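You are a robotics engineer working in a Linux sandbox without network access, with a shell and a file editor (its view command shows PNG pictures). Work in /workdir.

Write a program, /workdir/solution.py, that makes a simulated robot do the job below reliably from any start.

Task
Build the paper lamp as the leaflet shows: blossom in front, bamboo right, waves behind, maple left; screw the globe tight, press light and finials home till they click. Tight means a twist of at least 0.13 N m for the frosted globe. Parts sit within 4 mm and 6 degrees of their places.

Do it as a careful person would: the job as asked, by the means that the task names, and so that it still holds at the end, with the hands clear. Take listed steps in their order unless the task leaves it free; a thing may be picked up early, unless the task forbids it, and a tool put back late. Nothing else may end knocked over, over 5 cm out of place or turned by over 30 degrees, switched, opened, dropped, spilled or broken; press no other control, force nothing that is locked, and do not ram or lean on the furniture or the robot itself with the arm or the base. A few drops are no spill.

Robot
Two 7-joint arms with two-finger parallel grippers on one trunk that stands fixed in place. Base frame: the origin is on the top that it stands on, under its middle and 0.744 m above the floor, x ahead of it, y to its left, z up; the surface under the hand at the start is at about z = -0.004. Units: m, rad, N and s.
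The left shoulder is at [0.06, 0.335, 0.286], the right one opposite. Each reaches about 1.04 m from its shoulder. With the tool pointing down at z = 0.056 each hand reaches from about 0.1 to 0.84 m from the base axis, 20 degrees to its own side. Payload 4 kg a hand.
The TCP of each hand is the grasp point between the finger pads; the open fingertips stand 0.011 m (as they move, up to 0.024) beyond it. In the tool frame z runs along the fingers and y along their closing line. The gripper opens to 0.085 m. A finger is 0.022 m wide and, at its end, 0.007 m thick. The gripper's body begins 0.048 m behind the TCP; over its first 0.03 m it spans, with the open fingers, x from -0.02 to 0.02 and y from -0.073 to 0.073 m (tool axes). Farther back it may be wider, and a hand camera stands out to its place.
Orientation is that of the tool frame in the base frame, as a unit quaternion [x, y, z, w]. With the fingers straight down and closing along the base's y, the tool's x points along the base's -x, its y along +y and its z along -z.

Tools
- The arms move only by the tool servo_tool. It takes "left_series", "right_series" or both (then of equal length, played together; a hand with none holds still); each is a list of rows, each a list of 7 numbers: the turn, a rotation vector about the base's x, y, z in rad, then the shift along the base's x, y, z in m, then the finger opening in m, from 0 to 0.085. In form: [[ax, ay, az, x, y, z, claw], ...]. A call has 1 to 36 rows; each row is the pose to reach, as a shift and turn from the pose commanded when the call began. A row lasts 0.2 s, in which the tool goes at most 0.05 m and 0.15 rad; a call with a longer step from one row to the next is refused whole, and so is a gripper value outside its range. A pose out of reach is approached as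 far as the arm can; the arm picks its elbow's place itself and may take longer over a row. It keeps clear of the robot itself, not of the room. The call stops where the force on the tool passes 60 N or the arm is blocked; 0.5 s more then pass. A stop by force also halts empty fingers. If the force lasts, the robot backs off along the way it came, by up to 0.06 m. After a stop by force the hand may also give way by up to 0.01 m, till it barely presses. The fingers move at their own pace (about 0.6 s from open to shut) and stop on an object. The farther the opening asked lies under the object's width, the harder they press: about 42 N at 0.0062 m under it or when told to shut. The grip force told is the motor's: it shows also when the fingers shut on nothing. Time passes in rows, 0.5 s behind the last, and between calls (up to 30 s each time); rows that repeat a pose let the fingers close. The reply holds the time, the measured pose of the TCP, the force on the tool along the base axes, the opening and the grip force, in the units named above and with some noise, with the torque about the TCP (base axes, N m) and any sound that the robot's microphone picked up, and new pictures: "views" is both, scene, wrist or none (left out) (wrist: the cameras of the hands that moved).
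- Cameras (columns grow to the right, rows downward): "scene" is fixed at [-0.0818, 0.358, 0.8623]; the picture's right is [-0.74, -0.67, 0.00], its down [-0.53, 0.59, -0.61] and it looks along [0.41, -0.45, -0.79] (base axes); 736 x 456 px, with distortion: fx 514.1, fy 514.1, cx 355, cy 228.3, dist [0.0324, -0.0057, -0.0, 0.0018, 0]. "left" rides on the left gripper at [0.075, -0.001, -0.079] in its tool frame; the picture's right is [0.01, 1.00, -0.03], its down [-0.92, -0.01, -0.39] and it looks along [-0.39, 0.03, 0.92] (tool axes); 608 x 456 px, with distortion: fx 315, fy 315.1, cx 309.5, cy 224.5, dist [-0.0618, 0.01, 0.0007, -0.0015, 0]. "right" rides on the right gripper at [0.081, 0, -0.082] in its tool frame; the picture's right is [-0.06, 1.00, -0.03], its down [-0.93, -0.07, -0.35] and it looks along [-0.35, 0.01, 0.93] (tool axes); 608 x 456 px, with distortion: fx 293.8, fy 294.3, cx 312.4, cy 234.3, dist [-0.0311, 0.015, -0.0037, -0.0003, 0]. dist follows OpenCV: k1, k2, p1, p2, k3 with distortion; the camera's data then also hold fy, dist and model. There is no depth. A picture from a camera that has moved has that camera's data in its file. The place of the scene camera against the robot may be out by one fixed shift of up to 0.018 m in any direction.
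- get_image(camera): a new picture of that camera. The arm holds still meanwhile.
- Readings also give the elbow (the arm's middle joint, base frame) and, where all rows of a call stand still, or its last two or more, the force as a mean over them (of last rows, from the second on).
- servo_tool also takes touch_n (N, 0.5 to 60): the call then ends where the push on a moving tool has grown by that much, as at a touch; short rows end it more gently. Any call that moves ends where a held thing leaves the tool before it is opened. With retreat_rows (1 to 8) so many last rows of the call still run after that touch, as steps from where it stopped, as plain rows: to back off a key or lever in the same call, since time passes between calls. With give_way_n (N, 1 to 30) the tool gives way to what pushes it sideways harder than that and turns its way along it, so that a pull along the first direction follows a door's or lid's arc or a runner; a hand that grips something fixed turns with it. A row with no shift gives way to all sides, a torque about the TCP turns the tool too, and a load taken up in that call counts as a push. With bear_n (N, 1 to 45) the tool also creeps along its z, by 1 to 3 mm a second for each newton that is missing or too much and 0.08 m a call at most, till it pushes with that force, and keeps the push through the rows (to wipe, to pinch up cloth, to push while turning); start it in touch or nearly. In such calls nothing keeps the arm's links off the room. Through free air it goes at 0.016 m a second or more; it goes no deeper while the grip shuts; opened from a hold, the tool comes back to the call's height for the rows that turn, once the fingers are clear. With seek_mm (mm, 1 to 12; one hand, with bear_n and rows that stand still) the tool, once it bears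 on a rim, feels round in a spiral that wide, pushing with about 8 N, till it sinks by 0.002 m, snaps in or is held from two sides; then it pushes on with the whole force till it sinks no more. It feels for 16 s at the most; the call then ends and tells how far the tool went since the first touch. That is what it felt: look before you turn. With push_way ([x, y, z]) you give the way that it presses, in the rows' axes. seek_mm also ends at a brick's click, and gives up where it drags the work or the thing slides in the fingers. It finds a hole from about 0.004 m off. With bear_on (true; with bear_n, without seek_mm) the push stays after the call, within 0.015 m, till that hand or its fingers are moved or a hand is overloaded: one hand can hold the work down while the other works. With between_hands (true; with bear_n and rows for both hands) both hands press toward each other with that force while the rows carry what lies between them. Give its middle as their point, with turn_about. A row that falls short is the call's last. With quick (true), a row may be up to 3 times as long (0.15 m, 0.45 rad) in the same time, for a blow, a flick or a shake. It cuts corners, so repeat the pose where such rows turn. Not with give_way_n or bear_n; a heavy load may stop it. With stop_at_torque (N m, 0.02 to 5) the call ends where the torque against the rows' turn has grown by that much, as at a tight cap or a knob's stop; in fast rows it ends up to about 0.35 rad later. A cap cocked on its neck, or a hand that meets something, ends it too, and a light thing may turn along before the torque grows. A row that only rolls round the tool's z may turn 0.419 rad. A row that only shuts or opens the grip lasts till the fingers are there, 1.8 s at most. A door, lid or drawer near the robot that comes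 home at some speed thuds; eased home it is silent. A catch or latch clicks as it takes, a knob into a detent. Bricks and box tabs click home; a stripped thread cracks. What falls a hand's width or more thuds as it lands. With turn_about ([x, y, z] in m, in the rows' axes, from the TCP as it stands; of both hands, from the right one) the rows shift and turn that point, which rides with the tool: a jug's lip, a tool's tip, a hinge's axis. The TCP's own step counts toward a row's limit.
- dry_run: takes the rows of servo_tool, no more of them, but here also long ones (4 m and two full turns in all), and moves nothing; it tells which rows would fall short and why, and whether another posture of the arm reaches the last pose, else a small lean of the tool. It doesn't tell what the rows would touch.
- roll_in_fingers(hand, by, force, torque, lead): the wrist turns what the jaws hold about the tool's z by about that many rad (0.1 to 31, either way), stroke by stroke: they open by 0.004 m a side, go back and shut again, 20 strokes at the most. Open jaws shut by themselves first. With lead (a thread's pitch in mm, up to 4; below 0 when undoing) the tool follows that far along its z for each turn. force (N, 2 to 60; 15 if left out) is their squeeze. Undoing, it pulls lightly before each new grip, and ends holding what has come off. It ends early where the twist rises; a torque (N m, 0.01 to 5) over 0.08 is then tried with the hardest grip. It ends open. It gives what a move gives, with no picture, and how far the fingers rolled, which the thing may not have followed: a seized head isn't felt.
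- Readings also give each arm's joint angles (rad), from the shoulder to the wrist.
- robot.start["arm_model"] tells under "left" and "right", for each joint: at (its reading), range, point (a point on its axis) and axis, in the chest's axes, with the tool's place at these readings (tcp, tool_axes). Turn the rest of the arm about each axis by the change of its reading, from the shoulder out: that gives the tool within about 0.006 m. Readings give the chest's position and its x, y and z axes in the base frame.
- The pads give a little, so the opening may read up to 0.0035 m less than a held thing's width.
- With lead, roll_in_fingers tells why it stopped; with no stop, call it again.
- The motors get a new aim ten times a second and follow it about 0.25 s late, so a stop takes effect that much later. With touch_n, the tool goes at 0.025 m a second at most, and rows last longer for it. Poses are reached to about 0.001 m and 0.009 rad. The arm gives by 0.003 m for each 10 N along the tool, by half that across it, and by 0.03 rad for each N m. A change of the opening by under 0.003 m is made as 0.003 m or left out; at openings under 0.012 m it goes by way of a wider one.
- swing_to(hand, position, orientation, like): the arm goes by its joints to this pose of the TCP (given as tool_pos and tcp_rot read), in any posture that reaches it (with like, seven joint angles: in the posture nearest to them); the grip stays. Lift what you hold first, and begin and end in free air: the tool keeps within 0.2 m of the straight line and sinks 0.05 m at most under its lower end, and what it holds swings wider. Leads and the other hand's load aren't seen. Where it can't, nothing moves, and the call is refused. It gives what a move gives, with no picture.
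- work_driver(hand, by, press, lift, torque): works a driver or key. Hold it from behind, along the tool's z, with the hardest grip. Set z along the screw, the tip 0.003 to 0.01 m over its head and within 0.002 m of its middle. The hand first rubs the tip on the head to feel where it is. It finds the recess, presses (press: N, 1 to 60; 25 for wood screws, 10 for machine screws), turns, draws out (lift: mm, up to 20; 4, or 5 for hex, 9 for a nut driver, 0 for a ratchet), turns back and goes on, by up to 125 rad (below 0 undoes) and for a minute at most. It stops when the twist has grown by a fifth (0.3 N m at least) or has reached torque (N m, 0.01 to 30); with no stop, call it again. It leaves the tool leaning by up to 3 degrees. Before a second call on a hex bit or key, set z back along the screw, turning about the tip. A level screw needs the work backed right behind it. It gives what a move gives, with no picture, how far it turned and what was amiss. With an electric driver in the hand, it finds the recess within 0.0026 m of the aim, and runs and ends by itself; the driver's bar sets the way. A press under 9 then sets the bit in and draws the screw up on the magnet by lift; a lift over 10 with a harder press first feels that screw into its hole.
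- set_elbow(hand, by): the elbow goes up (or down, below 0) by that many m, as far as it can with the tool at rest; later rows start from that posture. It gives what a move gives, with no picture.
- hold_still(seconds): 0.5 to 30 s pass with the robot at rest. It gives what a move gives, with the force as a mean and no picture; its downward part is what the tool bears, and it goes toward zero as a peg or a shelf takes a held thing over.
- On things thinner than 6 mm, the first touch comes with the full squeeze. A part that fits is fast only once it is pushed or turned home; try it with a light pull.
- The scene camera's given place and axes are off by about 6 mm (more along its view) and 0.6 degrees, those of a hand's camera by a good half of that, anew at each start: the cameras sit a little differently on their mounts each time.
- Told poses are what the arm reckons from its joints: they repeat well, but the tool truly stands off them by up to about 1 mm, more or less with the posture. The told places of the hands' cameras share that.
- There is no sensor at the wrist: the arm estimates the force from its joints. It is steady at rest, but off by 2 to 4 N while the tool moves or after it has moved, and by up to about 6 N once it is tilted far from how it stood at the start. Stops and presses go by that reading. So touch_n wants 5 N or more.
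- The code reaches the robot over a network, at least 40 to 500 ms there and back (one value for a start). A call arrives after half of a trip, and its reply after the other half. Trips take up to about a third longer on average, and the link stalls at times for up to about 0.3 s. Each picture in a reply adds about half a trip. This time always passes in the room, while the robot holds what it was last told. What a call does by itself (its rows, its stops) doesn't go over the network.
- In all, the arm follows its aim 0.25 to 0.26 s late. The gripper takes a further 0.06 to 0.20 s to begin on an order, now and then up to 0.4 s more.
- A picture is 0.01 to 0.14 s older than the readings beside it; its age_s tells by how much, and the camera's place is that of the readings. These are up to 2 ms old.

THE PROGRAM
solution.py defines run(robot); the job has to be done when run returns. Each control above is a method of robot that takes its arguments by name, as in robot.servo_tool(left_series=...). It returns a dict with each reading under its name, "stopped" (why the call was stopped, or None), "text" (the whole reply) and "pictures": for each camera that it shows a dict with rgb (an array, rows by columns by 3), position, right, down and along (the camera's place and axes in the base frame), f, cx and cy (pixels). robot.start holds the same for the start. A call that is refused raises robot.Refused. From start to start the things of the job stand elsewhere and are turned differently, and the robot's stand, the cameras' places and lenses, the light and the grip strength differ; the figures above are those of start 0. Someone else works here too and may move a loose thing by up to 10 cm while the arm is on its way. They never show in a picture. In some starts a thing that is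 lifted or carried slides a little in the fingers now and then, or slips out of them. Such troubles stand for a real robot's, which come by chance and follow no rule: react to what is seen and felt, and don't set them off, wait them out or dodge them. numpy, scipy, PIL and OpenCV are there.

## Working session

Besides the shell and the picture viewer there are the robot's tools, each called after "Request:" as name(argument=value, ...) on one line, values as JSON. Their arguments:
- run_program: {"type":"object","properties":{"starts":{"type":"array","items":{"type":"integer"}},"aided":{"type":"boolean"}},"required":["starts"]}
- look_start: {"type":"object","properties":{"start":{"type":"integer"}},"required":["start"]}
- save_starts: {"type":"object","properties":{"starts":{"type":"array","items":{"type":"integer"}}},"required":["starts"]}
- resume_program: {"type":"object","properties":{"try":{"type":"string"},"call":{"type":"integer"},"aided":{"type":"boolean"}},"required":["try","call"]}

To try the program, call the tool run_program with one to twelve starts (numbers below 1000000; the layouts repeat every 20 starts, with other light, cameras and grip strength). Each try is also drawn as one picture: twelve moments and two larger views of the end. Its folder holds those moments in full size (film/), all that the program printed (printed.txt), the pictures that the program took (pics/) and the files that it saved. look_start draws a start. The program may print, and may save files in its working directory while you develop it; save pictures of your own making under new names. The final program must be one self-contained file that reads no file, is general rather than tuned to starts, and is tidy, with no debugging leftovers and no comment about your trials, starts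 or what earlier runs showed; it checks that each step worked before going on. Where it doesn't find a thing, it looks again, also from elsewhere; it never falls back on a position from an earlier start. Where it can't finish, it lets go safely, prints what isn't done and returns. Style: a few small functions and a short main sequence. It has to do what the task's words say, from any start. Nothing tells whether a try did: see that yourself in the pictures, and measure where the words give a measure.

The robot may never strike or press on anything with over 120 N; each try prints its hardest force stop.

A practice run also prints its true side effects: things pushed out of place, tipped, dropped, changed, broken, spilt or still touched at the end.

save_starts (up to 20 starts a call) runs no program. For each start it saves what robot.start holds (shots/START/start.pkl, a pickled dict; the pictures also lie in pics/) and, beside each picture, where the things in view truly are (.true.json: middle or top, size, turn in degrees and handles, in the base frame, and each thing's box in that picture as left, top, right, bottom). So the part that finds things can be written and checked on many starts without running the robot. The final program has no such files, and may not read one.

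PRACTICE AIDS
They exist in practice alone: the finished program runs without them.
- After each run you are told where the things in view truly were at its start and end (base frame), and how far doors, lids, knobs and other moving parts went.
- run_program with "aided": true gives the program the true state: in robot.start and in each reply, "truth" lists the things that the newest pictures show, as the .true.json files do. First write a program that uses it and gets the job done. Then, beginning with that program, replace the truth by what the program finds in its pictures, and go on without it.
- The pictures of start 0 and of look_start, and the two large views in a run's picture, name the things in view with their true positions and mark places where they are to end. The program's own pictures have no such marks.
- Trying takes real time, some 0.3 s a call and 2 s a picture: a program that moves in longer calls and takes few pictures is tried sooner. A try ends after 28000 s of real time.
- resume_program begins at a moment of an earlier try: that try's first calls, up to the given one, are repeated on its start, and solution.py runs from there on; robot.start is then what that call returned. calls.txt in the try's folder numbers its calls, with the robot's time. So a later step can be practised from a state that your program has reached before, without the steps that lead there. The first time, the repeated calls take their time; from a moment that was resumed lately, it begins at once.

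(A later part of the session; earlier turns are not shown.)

View /workdir/v/m.jpg

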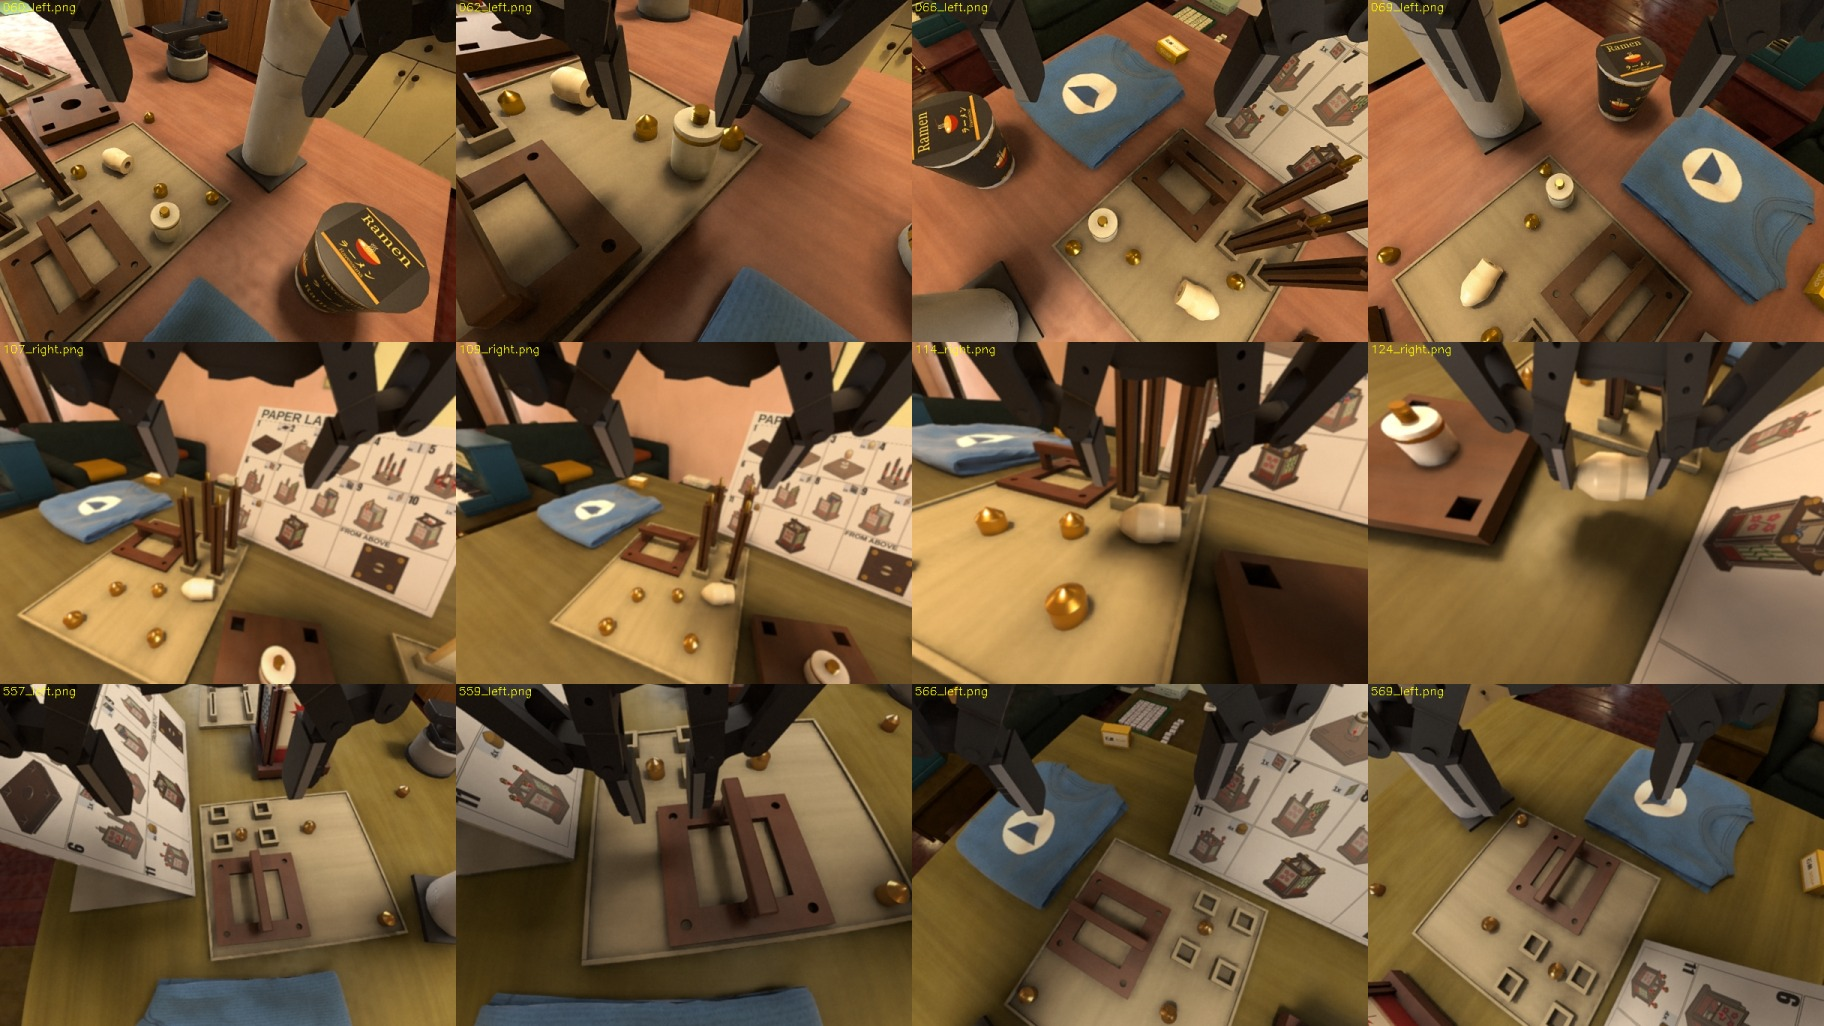

